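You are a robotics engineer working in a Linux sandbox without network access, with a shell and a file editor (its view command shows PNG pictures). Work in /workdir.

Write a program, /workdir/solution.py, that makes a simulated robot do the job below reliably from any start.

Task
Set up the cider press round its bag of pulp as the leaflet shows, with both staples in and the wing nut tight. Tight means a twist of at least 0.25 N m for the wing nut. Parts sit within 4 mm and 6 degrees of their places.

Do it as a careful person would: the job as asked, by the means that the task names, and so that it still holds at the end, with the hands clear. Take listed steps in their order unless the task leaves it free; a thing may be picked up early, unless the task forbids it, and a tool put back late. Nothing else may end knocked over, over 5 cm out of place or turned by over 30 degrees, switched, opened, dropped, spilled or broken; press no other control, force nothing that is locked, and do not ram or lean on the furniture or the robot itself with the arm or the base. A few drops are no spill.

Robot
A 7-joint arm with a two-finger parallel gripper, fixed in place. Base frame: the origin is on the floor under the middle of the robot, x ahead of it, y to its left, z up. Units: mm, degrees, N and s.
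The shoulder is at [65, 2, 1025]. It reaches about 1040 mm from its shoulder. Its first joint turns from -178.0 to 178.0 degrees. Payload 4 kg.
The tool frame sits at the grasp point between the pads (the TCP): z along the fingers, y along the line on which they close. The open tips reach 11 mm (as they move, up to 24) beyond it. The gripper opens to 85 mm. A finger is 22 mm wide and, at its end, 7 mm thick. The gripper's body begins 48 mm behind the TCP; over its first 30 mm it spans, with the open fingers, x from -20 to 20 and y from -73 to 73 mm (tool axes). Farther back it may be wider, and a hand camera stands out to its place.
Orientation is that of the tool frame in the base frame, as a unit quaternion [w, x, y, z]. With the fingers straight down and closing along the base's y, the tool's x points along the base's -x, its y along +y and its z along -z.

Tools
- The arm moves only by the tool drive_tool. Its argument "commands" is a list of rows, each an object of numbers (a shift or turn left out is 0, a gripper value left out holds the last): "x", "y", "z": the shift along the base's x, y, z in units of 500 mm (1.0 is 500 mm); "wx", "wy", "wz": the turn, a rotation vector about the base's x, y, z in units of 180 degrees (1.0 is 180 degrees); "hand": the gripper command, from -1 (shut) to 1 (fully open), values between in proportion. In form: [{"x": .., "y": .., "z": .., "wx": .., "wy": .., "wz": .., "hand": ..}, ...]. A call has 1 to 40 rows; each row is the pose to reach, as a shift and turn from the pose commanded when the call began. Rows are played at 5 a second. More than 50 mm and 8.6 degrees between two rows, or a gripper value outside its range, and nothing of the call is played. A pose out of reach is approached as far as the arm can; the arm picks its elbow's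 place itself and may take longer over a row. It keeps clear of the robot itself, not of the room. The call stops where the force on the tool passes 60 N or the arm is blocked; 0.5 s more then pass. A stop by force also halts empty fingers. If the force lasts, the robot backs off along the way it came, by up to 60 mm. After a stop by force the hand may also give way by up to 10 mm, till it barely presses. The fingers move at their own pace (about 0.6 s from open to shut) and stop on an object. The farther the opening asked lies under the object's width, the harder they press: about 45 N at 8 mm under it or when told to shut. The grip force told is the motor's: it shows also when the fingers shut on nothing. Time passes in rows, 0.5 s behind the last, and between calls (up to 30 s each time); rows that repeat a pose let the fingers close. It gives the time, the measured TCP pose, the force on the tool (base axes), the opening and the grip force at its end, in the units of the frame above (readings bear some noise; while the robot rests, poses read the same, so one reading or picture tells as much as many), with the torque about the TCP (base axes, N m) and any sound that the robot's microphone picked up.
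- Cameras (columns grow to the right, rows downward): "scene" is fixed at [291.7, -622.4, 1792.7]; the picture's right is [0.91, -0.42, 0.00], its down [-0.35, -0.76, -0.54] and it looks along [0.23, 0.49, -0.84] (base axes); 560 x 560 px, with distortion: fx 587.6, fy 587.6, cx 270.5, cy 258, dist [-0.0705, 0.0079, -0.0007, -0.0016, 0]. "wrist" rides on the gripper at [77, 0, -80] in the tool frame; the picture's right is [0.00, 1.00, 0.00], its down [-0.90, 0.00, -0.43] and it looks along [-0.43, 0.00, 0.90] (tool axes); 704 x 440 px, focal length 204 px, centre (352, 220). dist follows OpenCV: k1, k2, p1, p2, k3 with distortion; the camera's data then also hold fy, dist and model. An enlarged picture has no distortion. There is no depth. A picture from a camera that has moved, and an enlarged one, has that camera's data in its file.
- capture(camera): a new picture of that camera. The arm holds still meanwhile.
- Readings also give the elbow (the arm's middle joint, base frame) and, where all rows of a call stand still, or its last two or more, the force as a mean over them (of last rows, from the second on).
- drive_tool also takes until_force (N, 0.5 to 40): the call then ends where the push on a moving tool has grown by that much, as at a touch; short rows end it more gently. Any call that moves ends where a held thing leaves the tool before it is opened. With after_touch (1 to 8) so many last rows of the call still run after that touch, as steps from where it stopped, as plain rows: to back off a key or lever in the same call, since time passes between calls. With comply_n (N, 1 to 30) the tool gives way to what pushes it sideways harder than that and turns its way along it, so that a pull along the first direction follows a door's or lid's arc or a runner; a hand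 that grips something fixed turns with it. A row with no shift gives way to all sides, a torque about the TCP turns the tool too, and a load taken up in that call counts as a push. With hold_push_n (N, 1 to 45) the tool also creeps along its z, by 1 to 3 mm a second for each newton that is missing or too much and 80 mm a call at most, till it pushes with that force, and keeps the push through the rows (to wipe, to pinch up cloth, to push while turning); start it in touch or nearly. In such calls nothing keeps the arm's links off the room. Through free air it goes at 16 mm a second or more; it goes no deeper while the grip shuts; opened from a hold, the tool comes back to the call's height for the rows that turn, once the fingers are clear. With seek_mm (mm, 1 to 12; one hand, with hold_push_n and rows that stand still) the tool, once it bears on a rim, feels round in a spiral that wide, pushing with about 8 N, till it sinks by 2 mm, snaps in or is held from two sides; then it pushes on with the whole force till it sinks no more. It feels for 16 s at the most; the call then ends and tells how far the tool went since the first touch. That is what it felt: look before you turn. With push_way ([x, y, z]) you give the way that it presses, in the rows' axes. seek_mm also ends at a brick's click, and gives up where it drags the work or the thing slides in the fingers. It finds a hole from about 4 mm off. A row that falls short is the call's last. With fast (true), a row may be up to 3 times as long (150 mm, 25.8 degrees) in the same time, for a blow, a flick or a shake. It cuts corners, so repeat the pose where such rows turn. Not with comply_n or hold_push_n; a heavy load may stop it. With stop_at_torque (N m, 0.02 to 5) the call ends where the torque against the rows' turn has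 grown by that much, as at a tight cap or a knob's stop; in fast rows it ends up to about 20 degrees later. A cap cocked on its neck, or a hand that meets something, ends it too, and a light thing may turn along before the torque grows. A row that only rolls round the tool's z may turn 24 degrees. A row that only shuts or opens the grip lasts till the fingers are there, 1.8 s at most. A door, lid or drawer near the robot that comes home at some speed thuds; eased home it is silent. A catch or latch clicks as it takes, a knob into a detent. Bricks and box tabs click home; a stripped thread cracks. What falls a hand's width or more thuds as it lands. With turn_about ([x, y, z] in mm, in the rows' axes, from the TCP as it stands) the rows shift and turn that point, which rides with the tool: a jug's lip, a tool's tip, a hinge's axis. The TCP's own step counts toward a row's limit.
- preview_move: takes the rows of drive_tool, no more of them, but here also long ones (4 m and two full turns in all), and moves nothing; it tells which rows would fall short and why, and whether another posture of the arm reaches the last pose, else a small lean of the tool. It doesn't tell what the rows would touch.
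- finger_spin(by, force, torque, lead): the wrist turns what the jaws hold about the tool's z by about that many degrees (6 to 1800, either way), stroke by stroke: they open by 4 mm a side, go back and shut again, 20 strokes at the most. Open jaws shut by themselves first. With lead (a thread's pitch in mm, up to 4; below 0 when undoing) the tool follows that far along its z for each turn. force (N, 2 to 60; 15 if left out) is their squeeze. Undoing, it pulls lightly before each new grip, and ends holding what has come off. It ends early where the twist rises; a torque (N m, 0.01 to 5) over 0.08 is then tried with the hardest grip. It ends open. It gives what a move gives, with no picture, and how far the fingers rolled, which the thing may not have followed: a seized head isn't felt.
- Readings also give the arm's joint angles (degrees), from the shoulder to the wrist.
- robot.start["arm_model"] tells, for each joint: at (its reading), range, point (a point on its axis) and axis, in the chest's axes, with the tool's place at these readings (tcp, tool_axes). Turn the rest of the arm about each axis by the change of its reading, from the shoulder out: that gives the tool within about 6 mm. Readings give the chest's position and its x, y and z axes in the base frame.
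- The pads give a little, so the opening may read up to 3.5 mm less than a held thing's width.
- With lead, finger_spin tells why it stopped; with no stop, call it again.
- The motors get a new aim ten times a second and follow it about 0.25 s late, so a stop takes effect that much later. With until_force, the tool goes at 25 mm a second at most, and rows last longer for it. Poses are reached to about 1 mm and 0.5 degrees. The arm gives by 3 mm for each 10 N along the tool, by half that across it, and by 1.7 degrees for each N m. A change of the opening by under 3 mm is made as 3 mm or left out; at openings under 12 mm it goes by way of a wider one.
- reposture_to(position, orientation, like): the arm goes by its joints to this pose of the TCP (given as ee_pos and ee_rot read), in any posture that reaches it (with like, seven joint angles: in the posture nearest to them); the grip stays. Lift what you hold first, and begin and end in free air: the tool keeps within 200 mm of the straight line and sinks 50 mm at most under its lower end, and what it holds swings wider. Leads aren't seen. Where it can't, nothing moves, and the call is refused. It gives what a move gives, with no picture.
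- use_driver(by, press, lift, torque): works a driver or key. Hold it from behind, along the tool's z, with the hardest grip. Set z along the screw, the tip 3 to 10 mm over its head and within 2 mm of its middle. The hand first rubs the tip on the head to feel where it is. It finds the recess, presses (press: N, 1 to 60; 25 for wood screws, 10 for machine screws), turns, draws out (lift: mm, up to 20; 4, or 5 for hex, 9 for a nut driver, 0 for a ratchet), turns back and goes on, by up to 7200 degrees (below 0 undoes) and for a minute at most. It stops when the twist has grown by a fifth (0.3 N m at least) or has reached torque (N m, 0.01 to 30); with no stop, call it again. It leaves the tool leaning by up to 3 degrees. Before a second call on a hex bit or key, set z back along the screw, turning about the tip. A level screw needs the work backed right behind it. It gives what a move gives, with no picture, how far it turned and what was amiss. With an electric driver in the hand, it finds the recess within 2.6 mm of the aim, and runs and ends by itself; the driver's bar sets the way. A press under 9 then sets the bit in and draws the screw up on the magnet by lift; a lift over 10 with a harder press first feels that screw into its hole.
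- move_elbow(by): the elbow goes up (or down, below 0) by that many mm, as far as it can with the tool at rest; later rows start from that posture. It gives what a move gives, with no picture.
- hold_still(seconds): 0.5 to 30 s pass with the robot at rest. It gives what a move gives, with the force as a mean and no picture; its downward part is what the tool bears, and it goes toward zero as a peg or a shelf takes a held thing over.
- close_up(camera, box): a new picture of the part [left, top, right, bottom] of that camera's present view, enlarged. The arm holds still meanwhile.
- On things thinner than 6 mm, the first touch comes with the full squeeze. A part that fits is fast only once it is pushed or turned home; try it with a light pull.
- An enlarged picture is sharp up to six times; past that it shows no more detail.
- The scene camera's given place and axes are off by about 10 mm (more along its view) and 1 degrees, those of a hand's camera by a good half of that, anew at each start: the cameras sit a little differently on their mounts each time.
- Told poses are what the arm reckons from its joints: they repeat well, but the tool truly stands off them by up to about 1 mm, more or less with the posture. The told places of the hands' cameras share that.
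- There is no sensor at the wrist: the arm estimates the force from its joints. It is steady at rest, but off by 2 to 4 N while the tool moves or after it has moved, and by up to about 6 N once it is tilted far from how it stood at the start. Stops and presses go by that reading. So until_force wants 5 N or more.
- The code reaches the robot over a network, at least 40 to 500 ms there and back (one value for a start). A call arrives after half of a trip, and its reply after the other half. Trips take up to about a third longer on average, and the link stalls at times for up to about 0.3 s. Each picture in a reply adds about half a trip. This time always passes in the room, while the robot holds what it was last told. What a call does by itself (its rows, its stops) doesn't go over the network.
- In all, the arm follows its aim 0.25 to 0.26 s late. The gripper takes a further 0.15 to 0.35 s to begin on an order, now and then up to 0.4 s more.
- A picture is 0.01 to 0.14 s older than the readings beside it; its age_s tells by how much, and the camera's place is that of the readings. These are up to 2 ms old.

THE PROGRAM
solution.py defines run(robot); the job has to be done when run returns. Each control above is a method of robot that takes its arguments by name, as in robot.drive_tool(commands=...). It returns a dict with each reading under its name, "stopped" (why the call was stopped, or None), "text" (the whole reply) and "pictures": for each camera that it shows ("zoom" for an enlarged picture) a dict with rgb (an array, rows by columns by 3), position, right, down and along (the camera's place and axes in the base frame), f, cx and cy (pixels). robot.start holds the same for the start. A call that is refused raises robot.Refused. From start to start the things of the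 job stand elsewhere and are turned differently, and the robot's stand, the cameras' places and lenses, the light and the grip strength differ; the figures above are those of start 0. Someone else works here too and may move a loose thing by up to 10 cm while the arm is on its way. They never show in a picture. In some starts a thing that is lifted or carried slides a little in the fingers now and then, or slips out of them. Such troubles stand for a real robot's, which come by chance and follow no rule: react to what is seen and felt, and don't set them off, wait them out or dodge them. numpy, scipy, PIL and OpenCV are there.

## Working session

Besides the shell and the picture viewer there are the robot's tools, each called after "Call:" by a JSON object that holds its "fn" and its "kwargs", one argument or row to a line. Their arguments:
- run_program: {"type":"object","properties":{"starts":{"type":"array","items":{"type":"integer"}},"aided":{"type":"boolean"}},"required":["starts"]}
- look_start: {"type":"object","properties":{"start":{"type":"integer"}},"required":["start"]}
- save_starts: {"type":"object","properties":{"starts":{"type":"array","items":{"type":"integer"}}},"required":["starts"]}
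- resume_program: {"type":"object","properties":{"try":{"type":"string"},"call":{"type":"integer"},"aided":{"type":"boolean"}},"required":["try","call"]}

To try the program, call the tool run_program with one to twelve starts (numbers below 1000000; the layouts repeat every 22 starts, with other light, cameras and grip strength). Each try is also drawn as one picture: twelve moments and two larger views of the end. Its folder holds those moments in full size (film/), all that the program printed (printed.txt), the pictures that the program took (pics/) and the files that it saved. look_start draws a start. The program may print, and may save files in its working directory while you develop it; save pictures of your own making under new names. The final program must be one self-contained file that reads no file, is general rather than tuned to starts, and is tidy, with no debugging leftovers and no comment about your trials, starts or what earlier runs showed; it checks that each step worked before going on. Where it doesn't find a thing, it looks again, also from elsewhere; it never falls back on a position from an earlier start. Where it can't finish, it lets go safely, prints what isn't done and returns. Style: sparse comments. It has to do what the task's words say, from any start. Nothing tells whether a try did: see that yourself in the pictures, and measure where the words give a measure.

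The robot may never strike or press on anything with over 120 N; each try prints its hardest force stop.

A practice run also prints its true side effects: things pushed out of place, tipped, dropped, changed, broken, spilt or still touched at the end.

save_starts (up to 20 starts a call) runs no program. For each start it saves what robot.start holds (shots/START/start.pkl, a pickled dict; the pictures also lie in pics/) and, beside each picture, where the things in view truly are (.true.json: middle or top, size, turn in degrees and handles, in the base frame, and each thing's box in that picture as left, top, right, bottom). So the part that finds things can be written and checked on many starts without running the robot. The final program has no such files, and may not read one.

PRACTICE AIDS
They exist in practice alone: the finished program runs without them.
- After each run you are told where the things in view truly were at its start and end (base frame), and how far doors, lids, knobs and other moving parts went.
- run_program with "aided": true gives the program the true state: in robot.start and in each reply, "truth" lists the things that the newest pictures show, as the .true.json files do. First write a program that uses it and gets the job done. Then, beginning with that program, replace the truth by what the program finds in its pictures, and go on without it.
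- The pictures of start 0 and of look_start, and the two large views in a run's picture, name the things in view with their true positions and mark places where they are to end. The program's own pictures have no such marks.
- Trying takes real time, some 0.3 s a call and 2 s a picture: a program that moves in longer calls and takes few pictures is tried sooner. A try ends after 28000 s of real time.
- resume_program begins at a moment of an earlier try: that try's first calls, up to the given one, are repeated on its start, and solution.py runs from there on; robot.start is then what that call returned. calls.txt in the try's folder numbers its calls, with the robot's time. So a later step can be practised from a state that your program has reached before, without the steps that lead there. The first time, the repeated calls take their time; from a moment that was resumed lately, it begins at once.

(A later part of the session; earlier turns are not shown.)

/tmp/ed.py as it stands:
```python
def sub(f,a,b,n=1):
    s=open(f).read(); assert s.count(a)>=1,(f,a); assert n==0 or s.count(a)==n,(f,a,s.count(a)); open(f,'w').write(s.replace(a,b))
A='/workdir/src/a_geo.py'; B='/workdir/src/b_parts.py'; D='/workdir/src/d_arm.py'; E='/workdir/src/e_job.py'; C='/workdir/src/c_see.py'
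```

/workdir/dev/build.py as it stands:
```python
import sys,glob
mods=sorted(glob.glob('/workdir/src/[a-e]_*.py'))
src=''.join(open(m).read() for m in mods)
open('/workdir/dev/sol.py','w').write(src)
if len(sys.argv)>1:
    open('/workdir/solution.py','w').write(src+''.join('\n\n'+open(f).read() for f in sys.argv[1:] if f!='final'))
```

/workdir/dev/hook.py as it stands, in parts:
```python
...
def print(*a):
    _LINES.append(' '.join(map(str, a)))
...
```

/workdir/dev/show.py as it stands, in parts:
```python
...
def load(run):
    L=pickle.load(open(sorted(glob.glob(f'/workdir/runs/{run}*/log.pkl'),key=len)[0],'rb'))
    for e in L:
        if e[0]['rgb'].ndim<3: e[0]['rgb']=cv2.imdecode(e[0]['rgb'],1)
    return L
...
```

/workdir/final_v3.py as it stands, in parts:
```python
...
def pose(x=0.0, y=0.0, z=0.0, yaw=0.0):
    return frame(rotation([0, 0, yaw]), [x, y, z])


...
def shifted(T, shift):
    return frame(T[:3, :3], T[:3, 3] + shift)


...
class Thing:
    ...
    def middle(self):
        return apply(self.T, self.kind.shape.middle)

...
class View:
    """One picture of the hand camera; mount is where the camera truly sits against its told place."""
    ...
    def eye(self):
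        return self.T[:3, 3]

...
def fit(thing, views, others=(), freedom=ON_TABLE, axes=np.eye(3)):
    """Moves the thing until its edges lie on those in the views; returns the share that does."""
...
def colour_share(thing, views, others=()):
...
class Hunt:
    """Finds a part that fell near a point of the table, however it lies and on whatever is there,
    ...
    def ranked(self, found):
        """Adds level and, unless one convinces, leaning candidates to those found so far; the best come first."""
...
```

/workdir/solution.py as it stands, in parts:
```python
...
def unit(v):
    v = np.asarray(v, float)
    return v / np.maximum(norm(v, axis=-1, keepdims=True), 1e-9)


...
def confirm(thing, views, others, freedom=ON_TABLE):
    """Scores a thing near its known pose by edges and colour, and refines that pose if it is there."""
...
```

Call:
{"fn": "run_program", "kwargs": {
  "starts": [154,155,156,157,158,159,160,161,162,163,164]
}}

```text
start 154: the program ran to its end; ended at 897 s after 369 calls; force stops 0; side effects: none; picture: runs/042_start154/film.png
truly, at the start (base frame, mm): basket half middle [476.0, -69.0, 791.0], turned 176.0 degrees; locking staple middle [497.0, -230.0, 772.0], turned -90.0 degrees; half lid middle [776.0, -171.0, 757.0], turned -104.0 degrees; notched block middle [454.0, 106.0, 753.0], turned -87.0 degrees; plain block middle [599.0, 228.0, 752.0], turned 70.0 degrees; basket half middle [650.0, 106.0, 791.0], turned -87.0 degrees; locking staple middle [497.0, 130.0, 772.0], turned -90.0 degrees; half lid middle [608.0, -275.0, 757.0], turned -130.0 degrees; notched block middle [507.0, 309.0, 753.0], turned -128.0 degrees; plain block middle [684.0, 322.0, 752.0], turned -1.0 degrees; pressure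 plate middle [728.0, -516.0, 751.0], turned 108.0 degrees; wing nut middle [712.0, -407.0, 758.0], turned -22.0 degrees
truly, at the end (base frame, mm): basket half middle [616.0, -91.0, 823.0], turned -90.0 degrees; locking staple middle [525.0, -50.0, 870.0], turned -90.0 degrees; half lid middle [616.0, -12.0, 879.0], turned 90.0 degrees; notched block middle [643.0, -51.0, 891.0], turned -89.0 degrees; plain block middle [617.0, -75.0, 910.0], turned 1.0 degrees; basket half middle [615.0, -11.0, 823.0], turned 90.0 degrees; locking staple middle [705.0, -50.0, 870.0], turned 90.0 degrees; half lid middle [616.0, -89.0, 879.0], turned -90.0 degrees; notched block middle [588.0, -51.0, 891.0], turned 91.0 degrees; plain block middle [615.0, -28.0, 910.0], turned 1.0 degrees; pressure plate middle [615.0, -50.0, 933.0], turned 138.0 degrees; wing nut middle [615.0, -50.0, 962.0], turned -41.0 degrees; leaflet middle [926.0, 156.0, 873.0], turned -77.0 degrees

start 155: the program ran to its end; ended at 817 s after 303 calls; force stops 0; side effects: none; picture: runs/042_start155/film.png
truly, at the start (base frame, mm): basket half middle [627.0, -72.0, 791.0], turned 83.0 degrees; locking staple middle [397.0, -130.0, 772.0], turned -90.0 degrees; half lid middle [412.0, -253.0, 757.0], turned 170.0 degrees; notched block middle [528.0, 492.0, 753.0], turned -14.0 degrees; plain block middle [628.0, 320.0, 752.0], turned 155.0 degrees; basket half middle [582.0, 192.0, 791.0], turned 66.0 degrees; locking staple middle [397.0, 230.0, 772.0], turned -90.0 degrees; half lid middle [671.0, -411.0, 757.0], turned 0.0 degrees; notched block middle [343.0, 170.0, 753.0], turned 92.0 degrees; plain block middle [581.0, 410.0, 752.0], turned -158.0 degrees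; pressure plate middle [728.0, -226.0, 751.0], turned 143.0 degrees; wing nut middle [465.0, -429.0, 758.0], turned -163.0 degrees
truly, at the end (base frame, mm): basket half middle [515.0, 10.0, 823.0], turned -90.0 degrees; locking staple middle [605.0, 49.0, 870.0], turned -90.0 degrees; half lid middle [516.0, 11.0, 879.0], turned -90.0 degrees; notched block middle [544.0, 50.0, 891.0], turned 90.0 degrees; plain block middle [516.0, 26.0, 910.0], turned 180.0 degrees; basket half middle [515.0, 90.0, 823.0], turned 90.0 degrees; locking staple middle [426.0, 50.0, 870.0], turned -89.0 degrees; half lid middle [515.0, 88.0, 879.0], turned 89.0 degrees; notched block middle [489.0, 50.0, 891.0], turned 90.0 degrees; plain block middle [515.0, 74.0, 910.0], turned 180.0 degrees; pressure plate middle [515.0, 49.0, 933.0], turned 46.0 degrees; wing nut middle [515.0, 50.0, 962.0], turned -53.0 degrees

start 156: the program ran to its end; ended at 866 s after 332 calls; force stops 0; side effects: none; picture: runs/042_start156/film.png
truly, at the start (base frame, mm): basket half middle [712.0, -161.0, 791.0], turned 60.0 degrees; locking staple middle [497.0, -180.0, 772.0], turned -90.0 degrees; half lid middle [525.0, -517.0, 757.0], turned -69.0 degrees; notched block middle [551.0, 329.0, 753.0], turned -81.0 degrees; plain block middle [753.0, 412.0, 752.0], turned -90.0 degrees; basket half middle [757.0, 139.0, 791.0], turned 150.0 degrees; locking staple middle [497.0, 180.0, 772.0], turned -90.0 degrees; half lid middle [474.0, -317.0, 757.0], turned -168.0 degrees; notched block middle [584.0, 200.0, 753.0], turned -179.0 degrees; plain block middle [661.0, 351.0, 752.0], turned -98.0 degrees; pressure plate middle [574.0, -304.0, 751.0], turned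 -80.0 degrees; wing nut middle [901.0, -275.0, 758.0], turned -157.0 degrees
truly, at the end (base frame, mm): basket half middle [615.0, -40.0, 823.0], turned -90.0 degrees; locking staple middle [524.0, 0.0, 870.0], turned 90.0 degrees; half lid middle [615.0, 39.0, 879.0], turned 90.0 degrees; notched block middle [644.0, -2.0, 891.0], turned 89.0 degrees; plain block middle [615.0, -25.0, 910.0], turned 179.0 degrees; basket half middle [615.0, 40.0, 823.0], turned 90.0 degrees; locking staple middle [704.0, 0.0, 870.0], turned 90.0 degrees; half lid middle [615.0, -39.0, 879.0], turned -90.0 degrees; notched block middle [588.0, -1.0, 891.0], turned 89.0 degrees; plain block middle [615.0, 23.0, 910.0], turned 179.0 degrees; pressure plate middle [615.0, 1.0, 933.0], turned -173.0 degrees; wing nut middle [615.0, 0.0, 962.0], turned -34.0 degrees; leaflet middle [975.0, 160.0, 873.0], turned -87.0 degrees

start 157: the program ran to its end; ended at 946 s after 357 calls; force stops 0; side effects: none; picture: runs/042_start157/film.png
truly, at the start (base frame, mm): basket half middle [685.0, -183.0, 791.0], turned 91.0 degrees; locking staple middle [447.0, -180.0, 772.0], turned -90.0 degrees; half lid middle [513.0, -320.0, 757.0], turned -163.0 degrees; notched block middle [497.0, 336.0, 753.0], turned 99.0 degrees; plain block middle [438.0, 309.0, 752.0], turned -85.0 degrees; basket half middle [697.0, 208.0, 791.0], turned 9.0 degrees; locking staple middle [447.0, 180.0, 772.0], turned -90.0 degrees; half lid middle [670.0, -492.0, 757.0], turned -86.0 degrees; notched block middle [595.0, 196.0, 753.0], turned -106.0 degrees; plain block middle [646.0, 424.0, 752.0], turned -71.0 degrees; pressure plate middle [855.0, -204.0, 751.0], turned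 -68.0 degrees; wing nut middle [702.0, -300.0, 758.0], turned -32.0 degrees
truly, at the end (base frame, mm): basket half middle [566.0, 40.0, 823.0], turned 90.0 degrees; locking staple middle [656.0, 1.0, 870.0], turned 89.0 degrees; half lid middle [565.0, -39.0, 879.0], turned -90.0 degrees; notched block middle [539.0, 0.0, 891.0], turned 90.0 degrees; plain block middle [566.0, 24.0, 910.0], turned -180.0 degrees; basket half middle [566.0, -41.0, 823.0], turned -90.0 degrees; locking staple middle [476.0, -1.0, 870.0], turned 89.0 degrees; half lid middle [566.0, 38.0, 879.0], turned 90.0 degrees; notched block middle [595.0, 0.0, 891.0], turned -90.0 degrees; plain block middle [566.0, -24.0, 910.0], turned -180.0 degrees; pressure plate middle [566.0, 0.0, 933.0], turned -41.0 degrees; wing nut middle [565.0, 0.0, 962.0], turned -14.0 degrees; leaflet middle [891.0, 177.0, 873.0], turned -93.0 degrees

start 158: the program ran to its end; ended at 911 s after 331 calls; force stops 0; side effects: none; picture: runs/042_start158/film.png
truly, at the start (base frame, mm): basket half middle [542.0, -236.0, 791.0], turned 88.0 degrees; locking staple middle [397.0, -230.0, 772.0], turned -90.0 degrees; half lid middle [549.0, -347.0, 757.0], turned -104.0 degrees; notched block middle [463.0, 338.0, 753.0], turned -85.0 degrees; plain block middle [385.0, 275.0, 752.0], turned -104.0 degrees; basket half middle [564.0, 162.0, 791.0], turned 99.0 degrees; locking staple middle [397.0, 130.0, 772.0], turned -90.0 degrees; half lid middle [453.0, -513.0, 757.0], turned 82.0 degrees; notched block middle [653.0, 345.0, 753.0], turned -176.0 degrees; plain block middle [359.0, -19.0, 752.0], turned -84.0 degrees; pressure plate middle [699.0, -324.0, 751.0],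 turned -105.0 degrees; wing nut middle [598.0, -490.0, 758.0], turned 45.0 degrees
truly, at the end (base frame, mm): basket half middle [515.0, -91.0, 823.0], turned -90.0 degrees; locking staple middle [425.0, -50.0, 870.0], turned -91.0 degrees; half lid middle [515.0, -89.0, 879.0], turned -90.0 degrees; notched block middle [488.0, -51.0, 891.0], turned 90.0 degrees; plain block middle [515.0, -26.0, 910.0], turned 0.0 degrees; basket half middle [515.0, -10.0, 823.0], turned 90.0 degrees; locking staple middle [604.0, -51.0, 870.0], turned 89.0 degrees; half lid middle [515.0, -12.0, 879.0], turned 90.0 degrees; notched block middle [544.0, -51.0, 891.0], turned 90.0 degrees; plain block middle [516.0, -75.0, 910.0], turned -180.0 degrees; pressure plate middle [515.0, -50.0, 933.0], turned 173.0 degrees; wing nut middle [515.0, -50.0, 962.0], turned 147.0 degrees

start 159: the program ran to its end; ended at 993 s after 407 calls; force stops 0; side effects: none; picture: runs/042_start159/film.png
truly, at the start (base frame, mm): basket half middle [582.0, -248.0, 791.0], turned 92.0 degrees; locking staple middle [447.0, -280.0, 772.0], turned -90.0 degrees; half lid middle [558.0, -352.0, 757.0], turned -82.0 degrees; notched block middle [401.0, 81.0, 753.0], turned 76.0 degrees; plain block middle [542.0, 237.0, 752.0], turned -98.0 degrees; basket half middle [614.0, 50.0, 791.0], turned 73.0 degrees; locking staple middle [447.0, 80.0, 772.0], turned -90.0 degrees; half lid middle [514.0, -540.0, 757.0], turned 31.0 degrees; notched block middle [449.0, 301.0, 753.0], turned 86.0 degrees; plain block middle [633.0, 321.0, 752.0], turned 23.0 degrees; pressure plate middle [641.0, -466.0, 751.0], turned 56.0 degrees; wing nut middle [696.0, -604.0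, 758.0], turned 42.0 degrees
truly, at the end (base frame, mm): basket half middle [566.0, -140.0, 823.0], turned -90.0 degrees; locking staple middle [476.0, -100.0, 870.0], turned -91.0 degrees; half lid middle [566.0, -139.0, 879.0], turned -90.0 degrees; notched block middle [594.0, -100.0, 891.0], turned -90.0 degrees; plain block middle [565.0, -125.0, 910.0], turned -180.0 degrees; basket half middle [565.0, -59.0, 823.0], turned 90.0 degrees; locking staple middle [656.0, -100.0, 870.0], turned 91.0 degrees; half lid middle [566.0, -61.0, 879.0], turned 90.0 degrees; notched block middle [538.0, -100.0, 891.0], turned -90.0 degrees; plain block middle [565.0, -76.0, 910.0], turned 0.0 degrees; pressure plate middle [566.0, -101.0, 933.0], turned -53.0 degrees; wing nut middle [565.0, -100.0, 962.0], turned -46.0 degrees; leaflet middle [890.0, 34.0, 873.0], turned -98.0 degrees

start 160: the program ran to its end; ended at 818 s after 308 calls; force stops 0; side effects: none; picture: runs/042_start160/film.png
truly, at the start (base frame, mm): basket half middle [590.0, -291.0, 791.0], turned -90.0 degrees; locking staple middle [447.0, -280.0, 772.0], turned -90.0 degrees; half lid middle [603.0, -406.0, 757.0], turned -87.0 degrees; notched block middle [495.0, 239.0, 753.0], turned 84.0 degrees; plain block middle [553.0, 232.0, 752.0], turned -98.0 degrees; basket half middle [725.0, -118.0, 791.0], turned -1.0 degrees; locking staple middle [447.0, 80.0, 772.0], turned -90.0 degrees; half lid middle [629.0, -509.0, 757.0], turned -111.0 degrees; notched block middle [636.0, 70.0, 753.0], turned -133.0 degrees; plain block middle [655.0, 253.0, 752.0], turned -102.0 degrees; pressure plate middle [746.0, -379.0, 751.0], turned -169.0 degrees; wing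 nut middle [482.0, -526.0, 758.0], turned -49.0 degrees
truly, at the end (base frame, mm): basket half middle [566.0, -141.0, 823.0], turned -90.0 degrees; locking staple middle [477.0, -100.0, 870.0], turned -91.0 degrees; half lid middle [566.0, -140.0, 879.0], turned -90.0 degrees; notched block middle [537.0, -101.0, 891.0], turned -90.0 degrees; plain block middle [565.0, -125.0, 910.0], turned 180.0 degrees; basket half middle [566.0, -60.0, 823.0], turned 90.0 degrees; locking staple middle [656.0, -101.0, 870.0], turned 90.0 degrees; half lid middle [566.0, -61.0, 879.0], turned 90.0 degrees; notched block middle [593.0, -101.0, 891.0], turned 90.0 degrees; plain block middle [565.0, -76.0, 910.0], turned 180.0 degrees; pressure plate middle [565.0, -100.0, 933.0], turned 82.0 degrees; wing nut middle [565.0, -100.0, 962.0], turned -35.0 degrees

start 161: the program ran to its end; ended at 1573 s after 583 calls; force stops 0; side effects: none; picture: runs/042_start161/film.png
truly, at the start (base frame, mm): basket half middle [719.0, -127.0, 791.0], turned 55.0 degrees; locking staple middle [397.0, -180.0, 772.0], turned -90.0 degrees; half lid middle [517.0, -232.0, 757.0], turned 77.0 degrees; notched block middle [401.0, 329.0, 753.0], turned -78.0 degrees; plain block middle [594.0, 305.0, 752.0], turned 179.0 degrees; basket half middle [585.0, 214.0, 791.0], turned 82.0 degrees; locking staple middle [397.0, 180.0, 772.0], turned -90.0 degrees; half lid middle [408.0, -385.0, 757.0], turned 112.0 degrees; notched block middle [453.0, 320.0, 753.0], turned -90.0 degrees; plain block middle [649.0, 414.0, 752.0], turned 51.0 degrees; pressure plate middle [550.0, -466.0, 751.0], turned 164.0 degrees; wing nut middle [630.0, -347.0, 758.0],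 turned 58.0 degrees
truly, at the end (base frame, mm): 
Stopped: the pressure plate is not where it was. Not fitted: pressure plate, wing nut

start 162: the program ran to its end; ended at 858 s after 326 calls; force stops 0; side effects: none; picture: runs/042_start162/film.png
truly, at the start (base frame, mm): basket half middle [639.0, -114.0, 791.0], turned -91.0 degrees; locking staple middle [447.0, -130.0, 772.0], turned -90.0 degrees; half lid middle [740.0, 98.0, 757.0], turned 60.0 degrees; notched block middle [464.0, 353.0, 753.0], turned -85.0 degrees; plain block middle [638.0, 420.0, 752.0], turned 147.0 degrees; basket half middle [416.0, 71.0, 791.0], turned 160.0 degrees; locking staple middle [447.0, 230.0, 772.0], turned -90.0 degrees; half lid middle [464.0, -367.0, 757.0], turned -99.0 degrees; notched block middle [569.0, 282.0, 753.0], turned -109.0 degrees; plain block middle [682.0, 234.0, 752.0], turned 170.0 degrees; pressure plate middle [509.0, -241.0, 751.0], turned 165.0 degrees; wing nut middle [744.0, -224.0, 758.0], turned -149.0 degrees
truly, at the end (base frame, mm): basket half middle [566.0, 10.0, 823.0], turned -90.0 degrees; locking staple middle [656.0, 50.0, 870.0], turned 89.0 degrees; half lid middle [565.0, 90.0, 879.0], turned 90.0 degrees; notched block middle [537.0, 50.0, 891.0], turned -89.0 degrees; plain block middle [565.0, 26.0, 910.0], turned -179.0 degrees; basket half middle [566.0, 91.0, 823.0], turned 90.0 degrees; locking staple middle [477.0, 50.0, 870.0], turned -90.0 degrees; half lid middle [566.0, 10.0, 879.0], turned -90.0 degrees; notched block middle [593.0, 50.0, 891.0], turned -89.0 degrees; plain block middle [565.0, 74.0, 910.0], turned -179.0 degrees; pressure plate middle [566.0, 50.0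, 933.0], turned 69.0 degrees; wing nut middle [565.0, 50.0, 962.0], turned -39.0 degrees

start 163: the program ran to its end; ended at 1039 s after 435 calls; force stops 0; side effects: none; picture: runs/042_start163/film.png
truly, at the start (base frame, mm): basket half middle [730.0, -129.0, 791.0], turned 57.0 degrees; locking staple middle [497.0, -180.0, 772.0], turned -90.0 degrees; half lid middle [598.0, -295.0, 757.0], turned -82.0 degrees; notched block middle [533.0, 389.0, 753.0], turned -148.0 degrees; plain block middle [751.0, 357.0, 752.0], turned -61.0 degrees; basket half middle [662.0, 164.0, 791.0], turned 83.0 degrees; locking staple middle [497.0, 180.0, 772.0], turned -90.0 degrees; half lid middle [522.0, -420.0, 757.0], turned -78.0 degrees; notched block middle [570.0, 286.0, 753.0], turned -156.0 degrees; plain block middle [678.0, 330.0, 752.0], turned -92.0 degrees; pressure plate middle [562.0, -517.0, 751.0], turned -83.0 degrees; wing nut middle [829.0, -276.0, 758.0], turned -134.0 degrees
truly, at the end (base frame, mm): basket half middle [616.0, -41.0, 823.0], turned -90.0 degrees; locking staple middle [526.0, 1.0, 870.0], turned 90.0 degrees; half lid middle [615.0, -39.0, 879.0], turned -90.0 degrees; notched block middle [644.0, -1.0, 891.0], turned -90.0 degrees; plain block middle [616.0, -24.0, 910.0], turned 0.0 degrees; basket half middle [616.0, 41.0, 823.0], turned 90.0 degrees; locking staple middle [706.0, 0.0, 870.0], turned 91.0 degrees; half lid middle [616.0, 39.0, 879.0], turned 90.0 degrees; notched block middle [587.0, -1.0, 891.0], turned -90.0 degrees; plain block middle [615.0, 23.0, 910.0], turned 180.0 degrees; pressure plate middle [615.0, -1.0, 933.0], turned -175.0 degrees; wing nut middle [615.0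, 0.0, 962.0], turned -44.0 degrees

start 164: the program ran to its end; ended at 892 s after 339 calls; force stops 0; side effects: none; picture: runs/042_start164/film.png
truly, at the start (base frame, mm): basket half middle [741.0, -390.0, 791.0], turned -30.0 degrees; locking staple middle [397.0, -180.0, 772.0], turned -90.0 degrees; half lid middle [656.0, -173.0, 757.0], turned -131.0 degrees; notched block middle [402.0, 295.0, 753.0], turned -96.0 degrees; plain block middle [488.0, 239.0, 752.0], turned -1.0 degrees; basket half middle [528.0, 146.0, 791.0], turned -105.0 degrees; locking staple middle [397.0, 180.0, 772.0], turned -90.0 degrees; half lid middle [448.0, -459.0, 757.0], turned 114.0 degrees; notched block middle [484.0, 370.0, 753.0], turned -79.0 degrees; plain block middle [737.0, 318.0, 752.0], turned -145.0 degrees; pressure plate middle [713.0, -8.0, 751.0], turned -112.0 degrees; wing nut middle [564.0, -389.0, 758.0], turned 85.0 degrees
truly, at the end (base frame, mm): basket half middle [514.0, -40.0, 823.0], turned -90.0 degrees; locking staple middle [605.0, 1.0, 870.0], turned 88.0 degrees; half lid middle [515.0, -39.0, 879.0], turned -90.0 degrees; notched block middle [486.0, 0.0, 891.0], turned -91.0 degrees; plain block middle [514.0, -24.0, 910.0], turned 0.0 degrees; basket half middle [515.0, 41.0, 823.0], turned 90.0 degrees; locking staple middle [424.0, 0.0, 870.0], turned 88.0 degrees; half lid middle [515.0, 38.0, 879.0], turned 90.0 degrees; notched block middle [542.0, 0.0, 891.0], turned -90.0 degrees; plain block middle [515.0, 25.0, 910.0], turned 180.0 degrees; pressure plate middle [515.0, 0.0, 933.0], turned 159.0 degrees; wing nut middle [515.0, 0.0, 962.0], turned 132.0 degrees
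```

```bash
cd /workdir; md5sum solution.py final_v3.py; ls runs/042_start161 | head; ls runs/042_start161/pics | wc -l; ls -la --time-style=full-iso runs/042_start1*/printed.txt | awk '{print $7, $9}'; sed -n '230,330p' runs/042_start161/calls.txt | cut -c1-150
```

```text
f98f10c0bc5ef65ab28379024f16bd7a  solution.py
f98f10c0bc5ef65ab28379024f16bd7a  final_v3.py
calls.txt
film
film.png
pics
printed.txt
solution.py
436
05:57:11.734899428 runs/042_start154/printed.txt
05:57:55.879074307 runs/042_start155/printed.txt
05:57:10.725533776 runs/042_start156/printed.txt
05:57:34.301019909 runs/042_start157/printed.txt
05:57:51.123558921 runs/042_start158/printed.txt
05:57:35.188098153 runs/042_start159/printed.txt
05:57:35.158476492 runs/042_start160/printed.txt
06:24:17.823554207 runs/042_start161/printed.txt
05:57:55.787074303 runs/042_start162/printed.txt
05:57:12.137270166 runs/042_start163/printed.txt
05:57:11.292411092 runs/042_start164/printed.txt
230 733.3 s close_up
231 734.5 s drive_tool
232 738.4 s drive_tool
233 738.5 s close_up
234 740.4 s drive_tool
235 742.2 s drive_tool
236 744.0 s drive_tool
237 746.4 s drive_tool
238 750.6 s drive_tool
239 750.7 s close_up
240 754.2 s drive_tool
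241 754.3 s close_up
242 759.4 s drive_tool
243 759.5 s close_up
244 767.9 s move_elbow
245 771.3 s drive_tool
246 771.4 s close_up
247 774.8 s drive_tool
248 775.0 s close_up
249 780.0 s drive_tool
250 780.1 s close_up
251 784.0 s drive_tool
252 784.1 s close_up
253 785.2 s drive_tool
254 789.1 s drive_tool
255 789.2 s close_up
256 791.1 s drive_tool
257 793.2 s drive_tool
258 798.9 s drive_tool
259 799.0 s close_up
260 802.3 s drive_tool
261 802.4 s close_up
262 806.7 s drive_tool
263 808.5 s drive_tool
264 810.5 s drive_tool
265 812.1 s drive_tool
266 812.2 s close_up
267 816.1 s drive_tool
268 816.2 s close_up
269 817.5 s drive_tool
270 821.5 s drive_tool
271 821.6 s close_up
272 823.5 s drive_tool
273 825.5 s drive_tool
274 829.5 s drive_tool
275 829.8 s close_up
276 835.2 s drive_tool
277 835.3 s close_up
278 839.7 s drive_tool
279 841.5 s drive_tool
280 843.5 s drive_tool
281 845.1 s drive_tool
282 845.2 s close_up
283 852.2 s drive_tool
284 852.3 s close_up
285 853.4 s drive_tool
286 857.3 s drive_tool
287 857.6 s close_up
288 859.7 s drive_tool
289 861.7 s drive_tool
290 868.9 s drive_tool
291 869.0 s close_up
292 874.2 s drive_tool
293 874.3 s close_up
294 877.7 s drive_tool
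295 879.5 s drive_tool
296 881.5 s drive_tool
297 883.1 s drive_tool
298 883.2 s close_up
299 891.6 s drive_tool
300 891.7 s close_up
301 892.8 s drive_tool
302 896.7 s drive_tool
303 896.8 s close_up
304 898.7 s drive_tool
305 900.7 s drive_tool
306 907.6 s drive_tool
307 907.7 s close_up
308 912.8 s drive_tool
309 912.9 s close_up
310 916.0 s drive_tool
311 917.8 s drive_tool
312 919.8 s drive_tool
313 921.4 s drive_tool
314 921.5 s close_up
315 927.3 s drive_tool
316 927.4 s close_up
317 928.5 s drive_tool
318 932.4 s drive_tool
319 932.5 s close_up
320 934.4 s drive_tool
321 936.4 s drive_tool
322 938.1 s drive_tool
323 940.5 s drive_tool
324 944.2 s drive_tool
325 944.3 s close_up
326 947.7 s drive_tool
327 947.9 s close_up
328 952.9 s drive_tool
329 953.0 s close_up
330 959.6 s drive_tool
```

View /workdir/runs/042_start161/film.png

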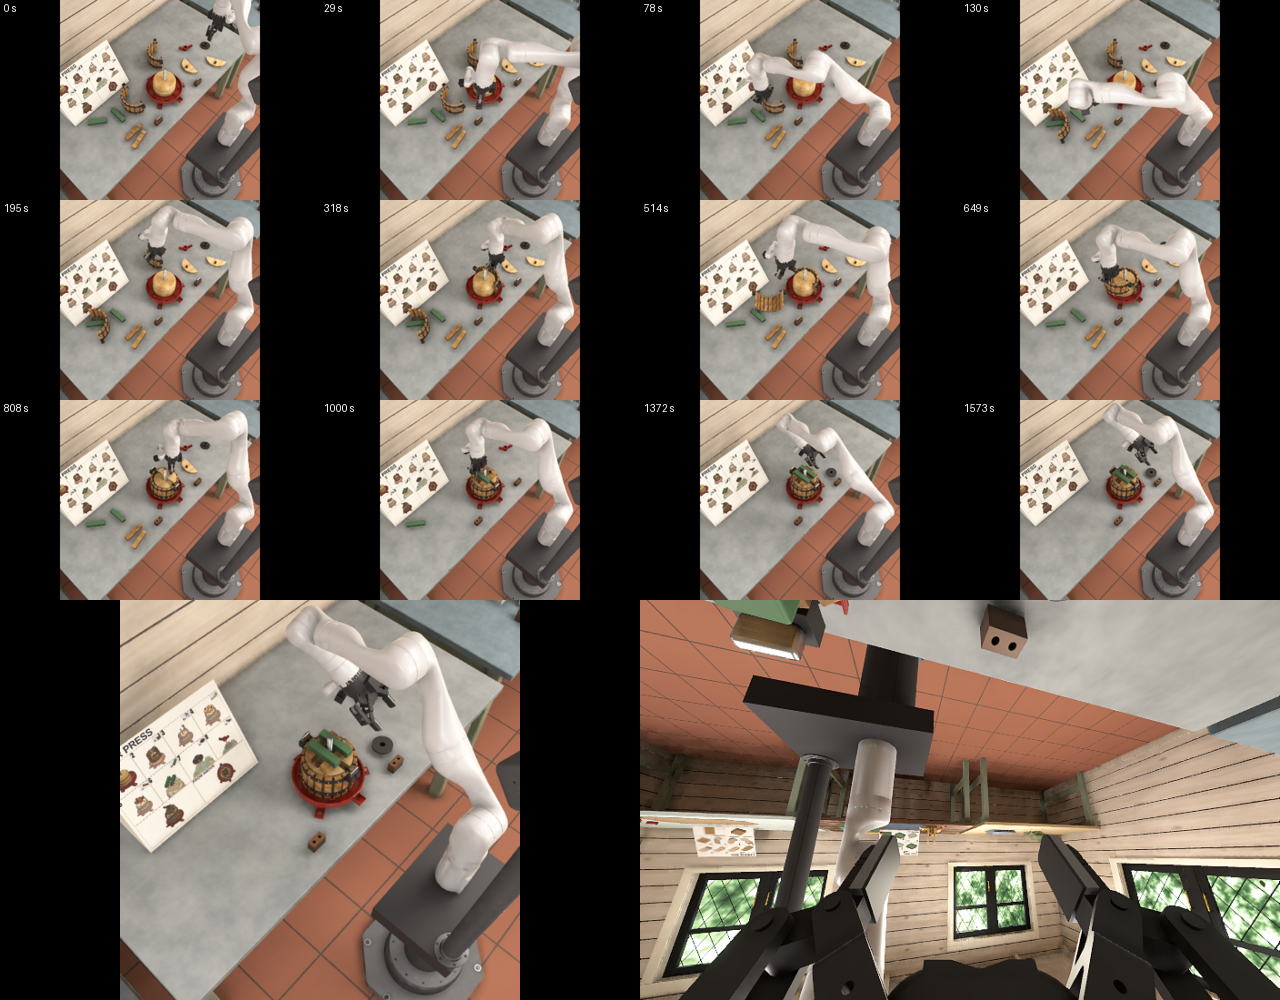

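```bash
cd /workdir; ls runs/042_start161/pics | grep -v json | tail -12; python3 - <<'EOF'
import glob, cv2, numpy as np, json
fs=sorted(f for f in glob.glob('/workdir/runs/042_start161/pics/*') if not f.endswith('json'))
print(len(fs))
sel=fs[-9:]
ims=[cv2.resize(cv2.imread(f),(440,275)) for f in sel]
for im,f in zip(ims,sel): cv2.putText(im,f.split('/')[-1],(5,18),0,0.6,(0,255,255),2)
cv2.imwrite('/tmp/s.png',np.vstack([np.hstack(ims[i:i+3]) for i in (0,3,6)]))
for f in sel[-3:]:
    j=json.load(open(f.rsplit('.',1)[0]+'.json')); print(f.split('/')[-1],{k:j[k] for k in j if k in('position','along','f','cx','cy')})
EOF
sed -n '/def shows/,/^$/p' src/*.py; sed -n '/^def confirm/,/^$/p' src/c_see.py
```

```text
603_zoom.png
605_zoom.png
607_zoom.png
609_zoom.png
612_zoom.png
616_zoom.png
618_zoom.png
620_zoom.png
622_zoom.png
624_zoom.png
626_zoom.png
628_zoom.png
218
624_zoom.png {'position': [405.2, -292.8, 1137.3], 'along': [-0.1202, 0.0187, -0.9926], 'f': 1198.7, 'cx': 328.5, 'cy': 668.8}
626_zoom.png {'position': [499.4, -107.1, 1137.5], 'along': [-0.0822, 0.0842, -0.9931], 'f': 1198.7, 'cx': 334.4, 'cy': 668.8}
628_zoom.png {'position': [641.3, -153.2, 830.1], 'along': [-0.9205, -0.2667, -0.2855], 'f': 423.1, 'cx': 273.3, 'cy': 362.9}
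    def shows(self, thing, others=None):
        """Whether some of the thing is in the picture; given others, whether most of it is, unhidden."""
        points = apply(thing.T, thing.kind.shape.corners)
        inside = self.holds(self.project(points))
        return inside.mean() > 0.25 if others is None else (inside & ~self.blocked(points, others)).mean() > 0.7

def confirm(thing, views, others, freedom=ON_TABLE):
    """Scores a thing near its known pose by edges and colour, and refines that pose if it is there."""
    seen = Thing(thing.kind, thing.T)
    score = fit(seen, views, others, freedom) * np.sqrt(colour_share(seen, views, others))
    if score > FOUND:
        thing.T = seen.T
    return score
```

View /tmp/s.png

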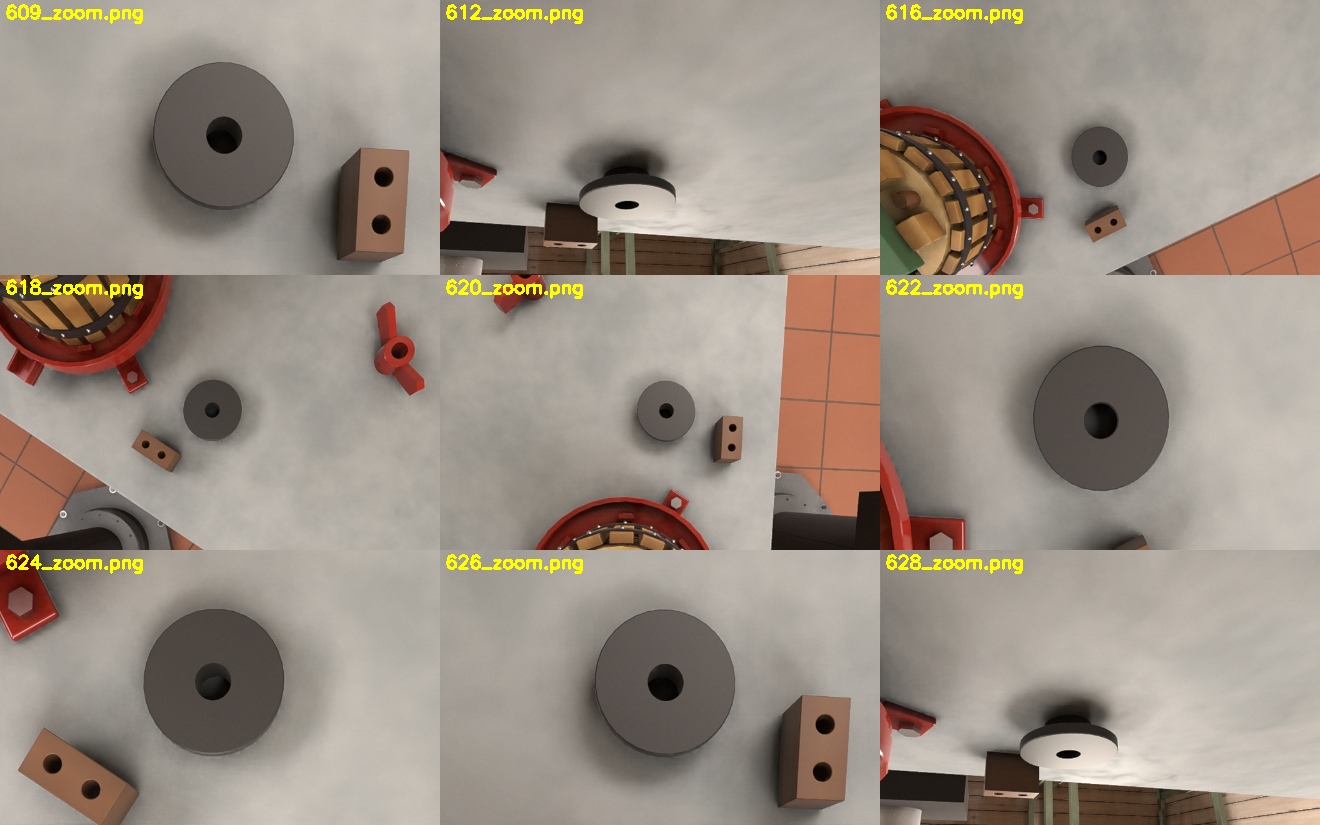

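```bash
cd /workdir; cat > /tmp/t1.py <<'EOF'
import json, numpy as np, cv2, sys
sys.path.insert(0,'/workdir'); import importlib.util
sp=importlib.util.spec_from_file_location('s','/workdir/final_v3.py'); s=importlib.util.module_from_spec(sp); sp.loader.exec_module(s)
def view(n,gap):
    j=json.load(open(f'/workdir/runs/042_start161/pics/{n}_zoom.json')); j['rgb']=cv2.imread(f'/workdir/runs/042_start161/pics/{n}_zoom.png')[:,:,::-1].copy()
    return s.View(j,gap,np.eye(4))
vs=[view(n,80) for n in (622,624,626)]
r=s.Hunt(s.PLATE,vs[:1],np.array([470,-200,740.]),[s.Thing(s.PRESS,s.pose(515,0,740))],60).ranked([])[0]
t=r[1]; print(r[0],t.middle,t.lie)
v=view(628,80)
for name,T in (('true',t.T),('moved 60',s.shifted(t.T,np.array([40,45,0]))),('moved -60',s.shifted(t.T,np.array([30,-55,0])))):
    u=s.Thing(s.PLATE,T); e=s.fit(u,[v],[],s.ASKEW if name=='true' else s.ON_TABLE); e=s.fit(u,[v],[],s.ON_TABLE)
    print(name,'edges',round(e,2),'colour',round(s.colour_share(u,[v],[]),2),u.middle.round())
EOF
timeout 120 python3 /tmp/t1.py; grep -n "confirm(" src/*.py | cut -c1-150
```

```text
0.6726638747262835 [ 472.95323959 -216.92595875  756.43502992] 1
true edges 0.77 colour 0.14 [ 478. -214.  751.]
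moved 60 edges 0.25 colour 0.32 [ 506. -184.  756.]
moved -60 edges 0.07 colour 0.0 [ 491. -279.  756.]
src/c_see.py:204:def confirm(thing, views, others, freedom=ON_TABLE):
src/e_job.py:257:            if showing and confirm(thing, showing, self.others(thing)) < FOUND:
src/e_job.py:300:        found = [(confirm(t, views, self.others(), ON_SPINDLE if kind is NUT else ON_PRESS), t) for t in things]
src/e_job.py:317:            return (confirm(guess, close, others, ASKEW) - 0.05, guess) if seated else self.examine_steel(guess, close)
src/e_job.py:319:        score, thing = max(((confirm(t, close, others, ASKEW), t) for t in options), key=lambda o: o[0])
src/e_job.py:321:        flat_score = confirm(flat, close, others)
src/e_job.py:598:            if confirm(mark, [view], self.others(mark, thing), freedom) < FOUND or near and norm(mark.middle - before) > 6:
src/e_job.py:722:            confirm(holder, [self.inspect_hold(holder.bounds(10))], self.others(holder))
```

```bash
cd /workdir; cat > /tmp/e4.py <<'EOF'
exec(open('/tmp/ed.py').read())
sub(C,'''    seen = Thing(thing.kind, thing.T)
    score = fit(seen, views, others, freedom) * np.sqrt(colour_share(seen, views, others))
''','''    seen = Thing(thing.kind, thing.T)
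    grazing = all(unit(view.eye - thing.middle)[2] < 0.7 for view in views)  # glare then hides the colour
    score = fit(seen, views, others, freedom) * np.sqrt(max(colour_share(seen, views, others), 0.6 * grazing))
''')
EOF
python3 /tmp/e4.py; cd dev; python3 build.py final; cd ..; cp solution.py final_v4.py; diff final_v3.py final_v4.py; awk 'length>125{print FILENAME": "FNR": "length}' solution.py; sed -i 's/final_v3/final_v4/' /tmp/t1.py; cat >> /tmp/t1.py <<'EOF'
T=s.shifted(t.T,np.array([5,3,-5.]))
for d in ([0,0,0],[40,45,0],[30,-55,0]): print(d, round(s.confirm(s.Thing(s.PLATE,s.shifted(T,np.array(d))),[v],[]),2))
EOF
timeout 120 python3 /tmp/t1.py | tail -3; md5sum solution.py
```

```text
600c600,601
<     score = fit(seen, views, others, freedom) * np.sqrt(colour_share(seen, views, others))
---
>     grazing = all(unit(view.eye - thing.middle)[2] < 0.7 for view in views)  # glare then hides the colour
>     score = fit(seen, views, others, freedom) * np.sqrt(max(colour_share(seen, views, others), 0.6 * grazing))
[0, 0, 0] 0.6
[40, 45, 0] 0.13
[30, -55, 0] 0.04
889c1927793754718d2f04725bba0f61  solution.py
```

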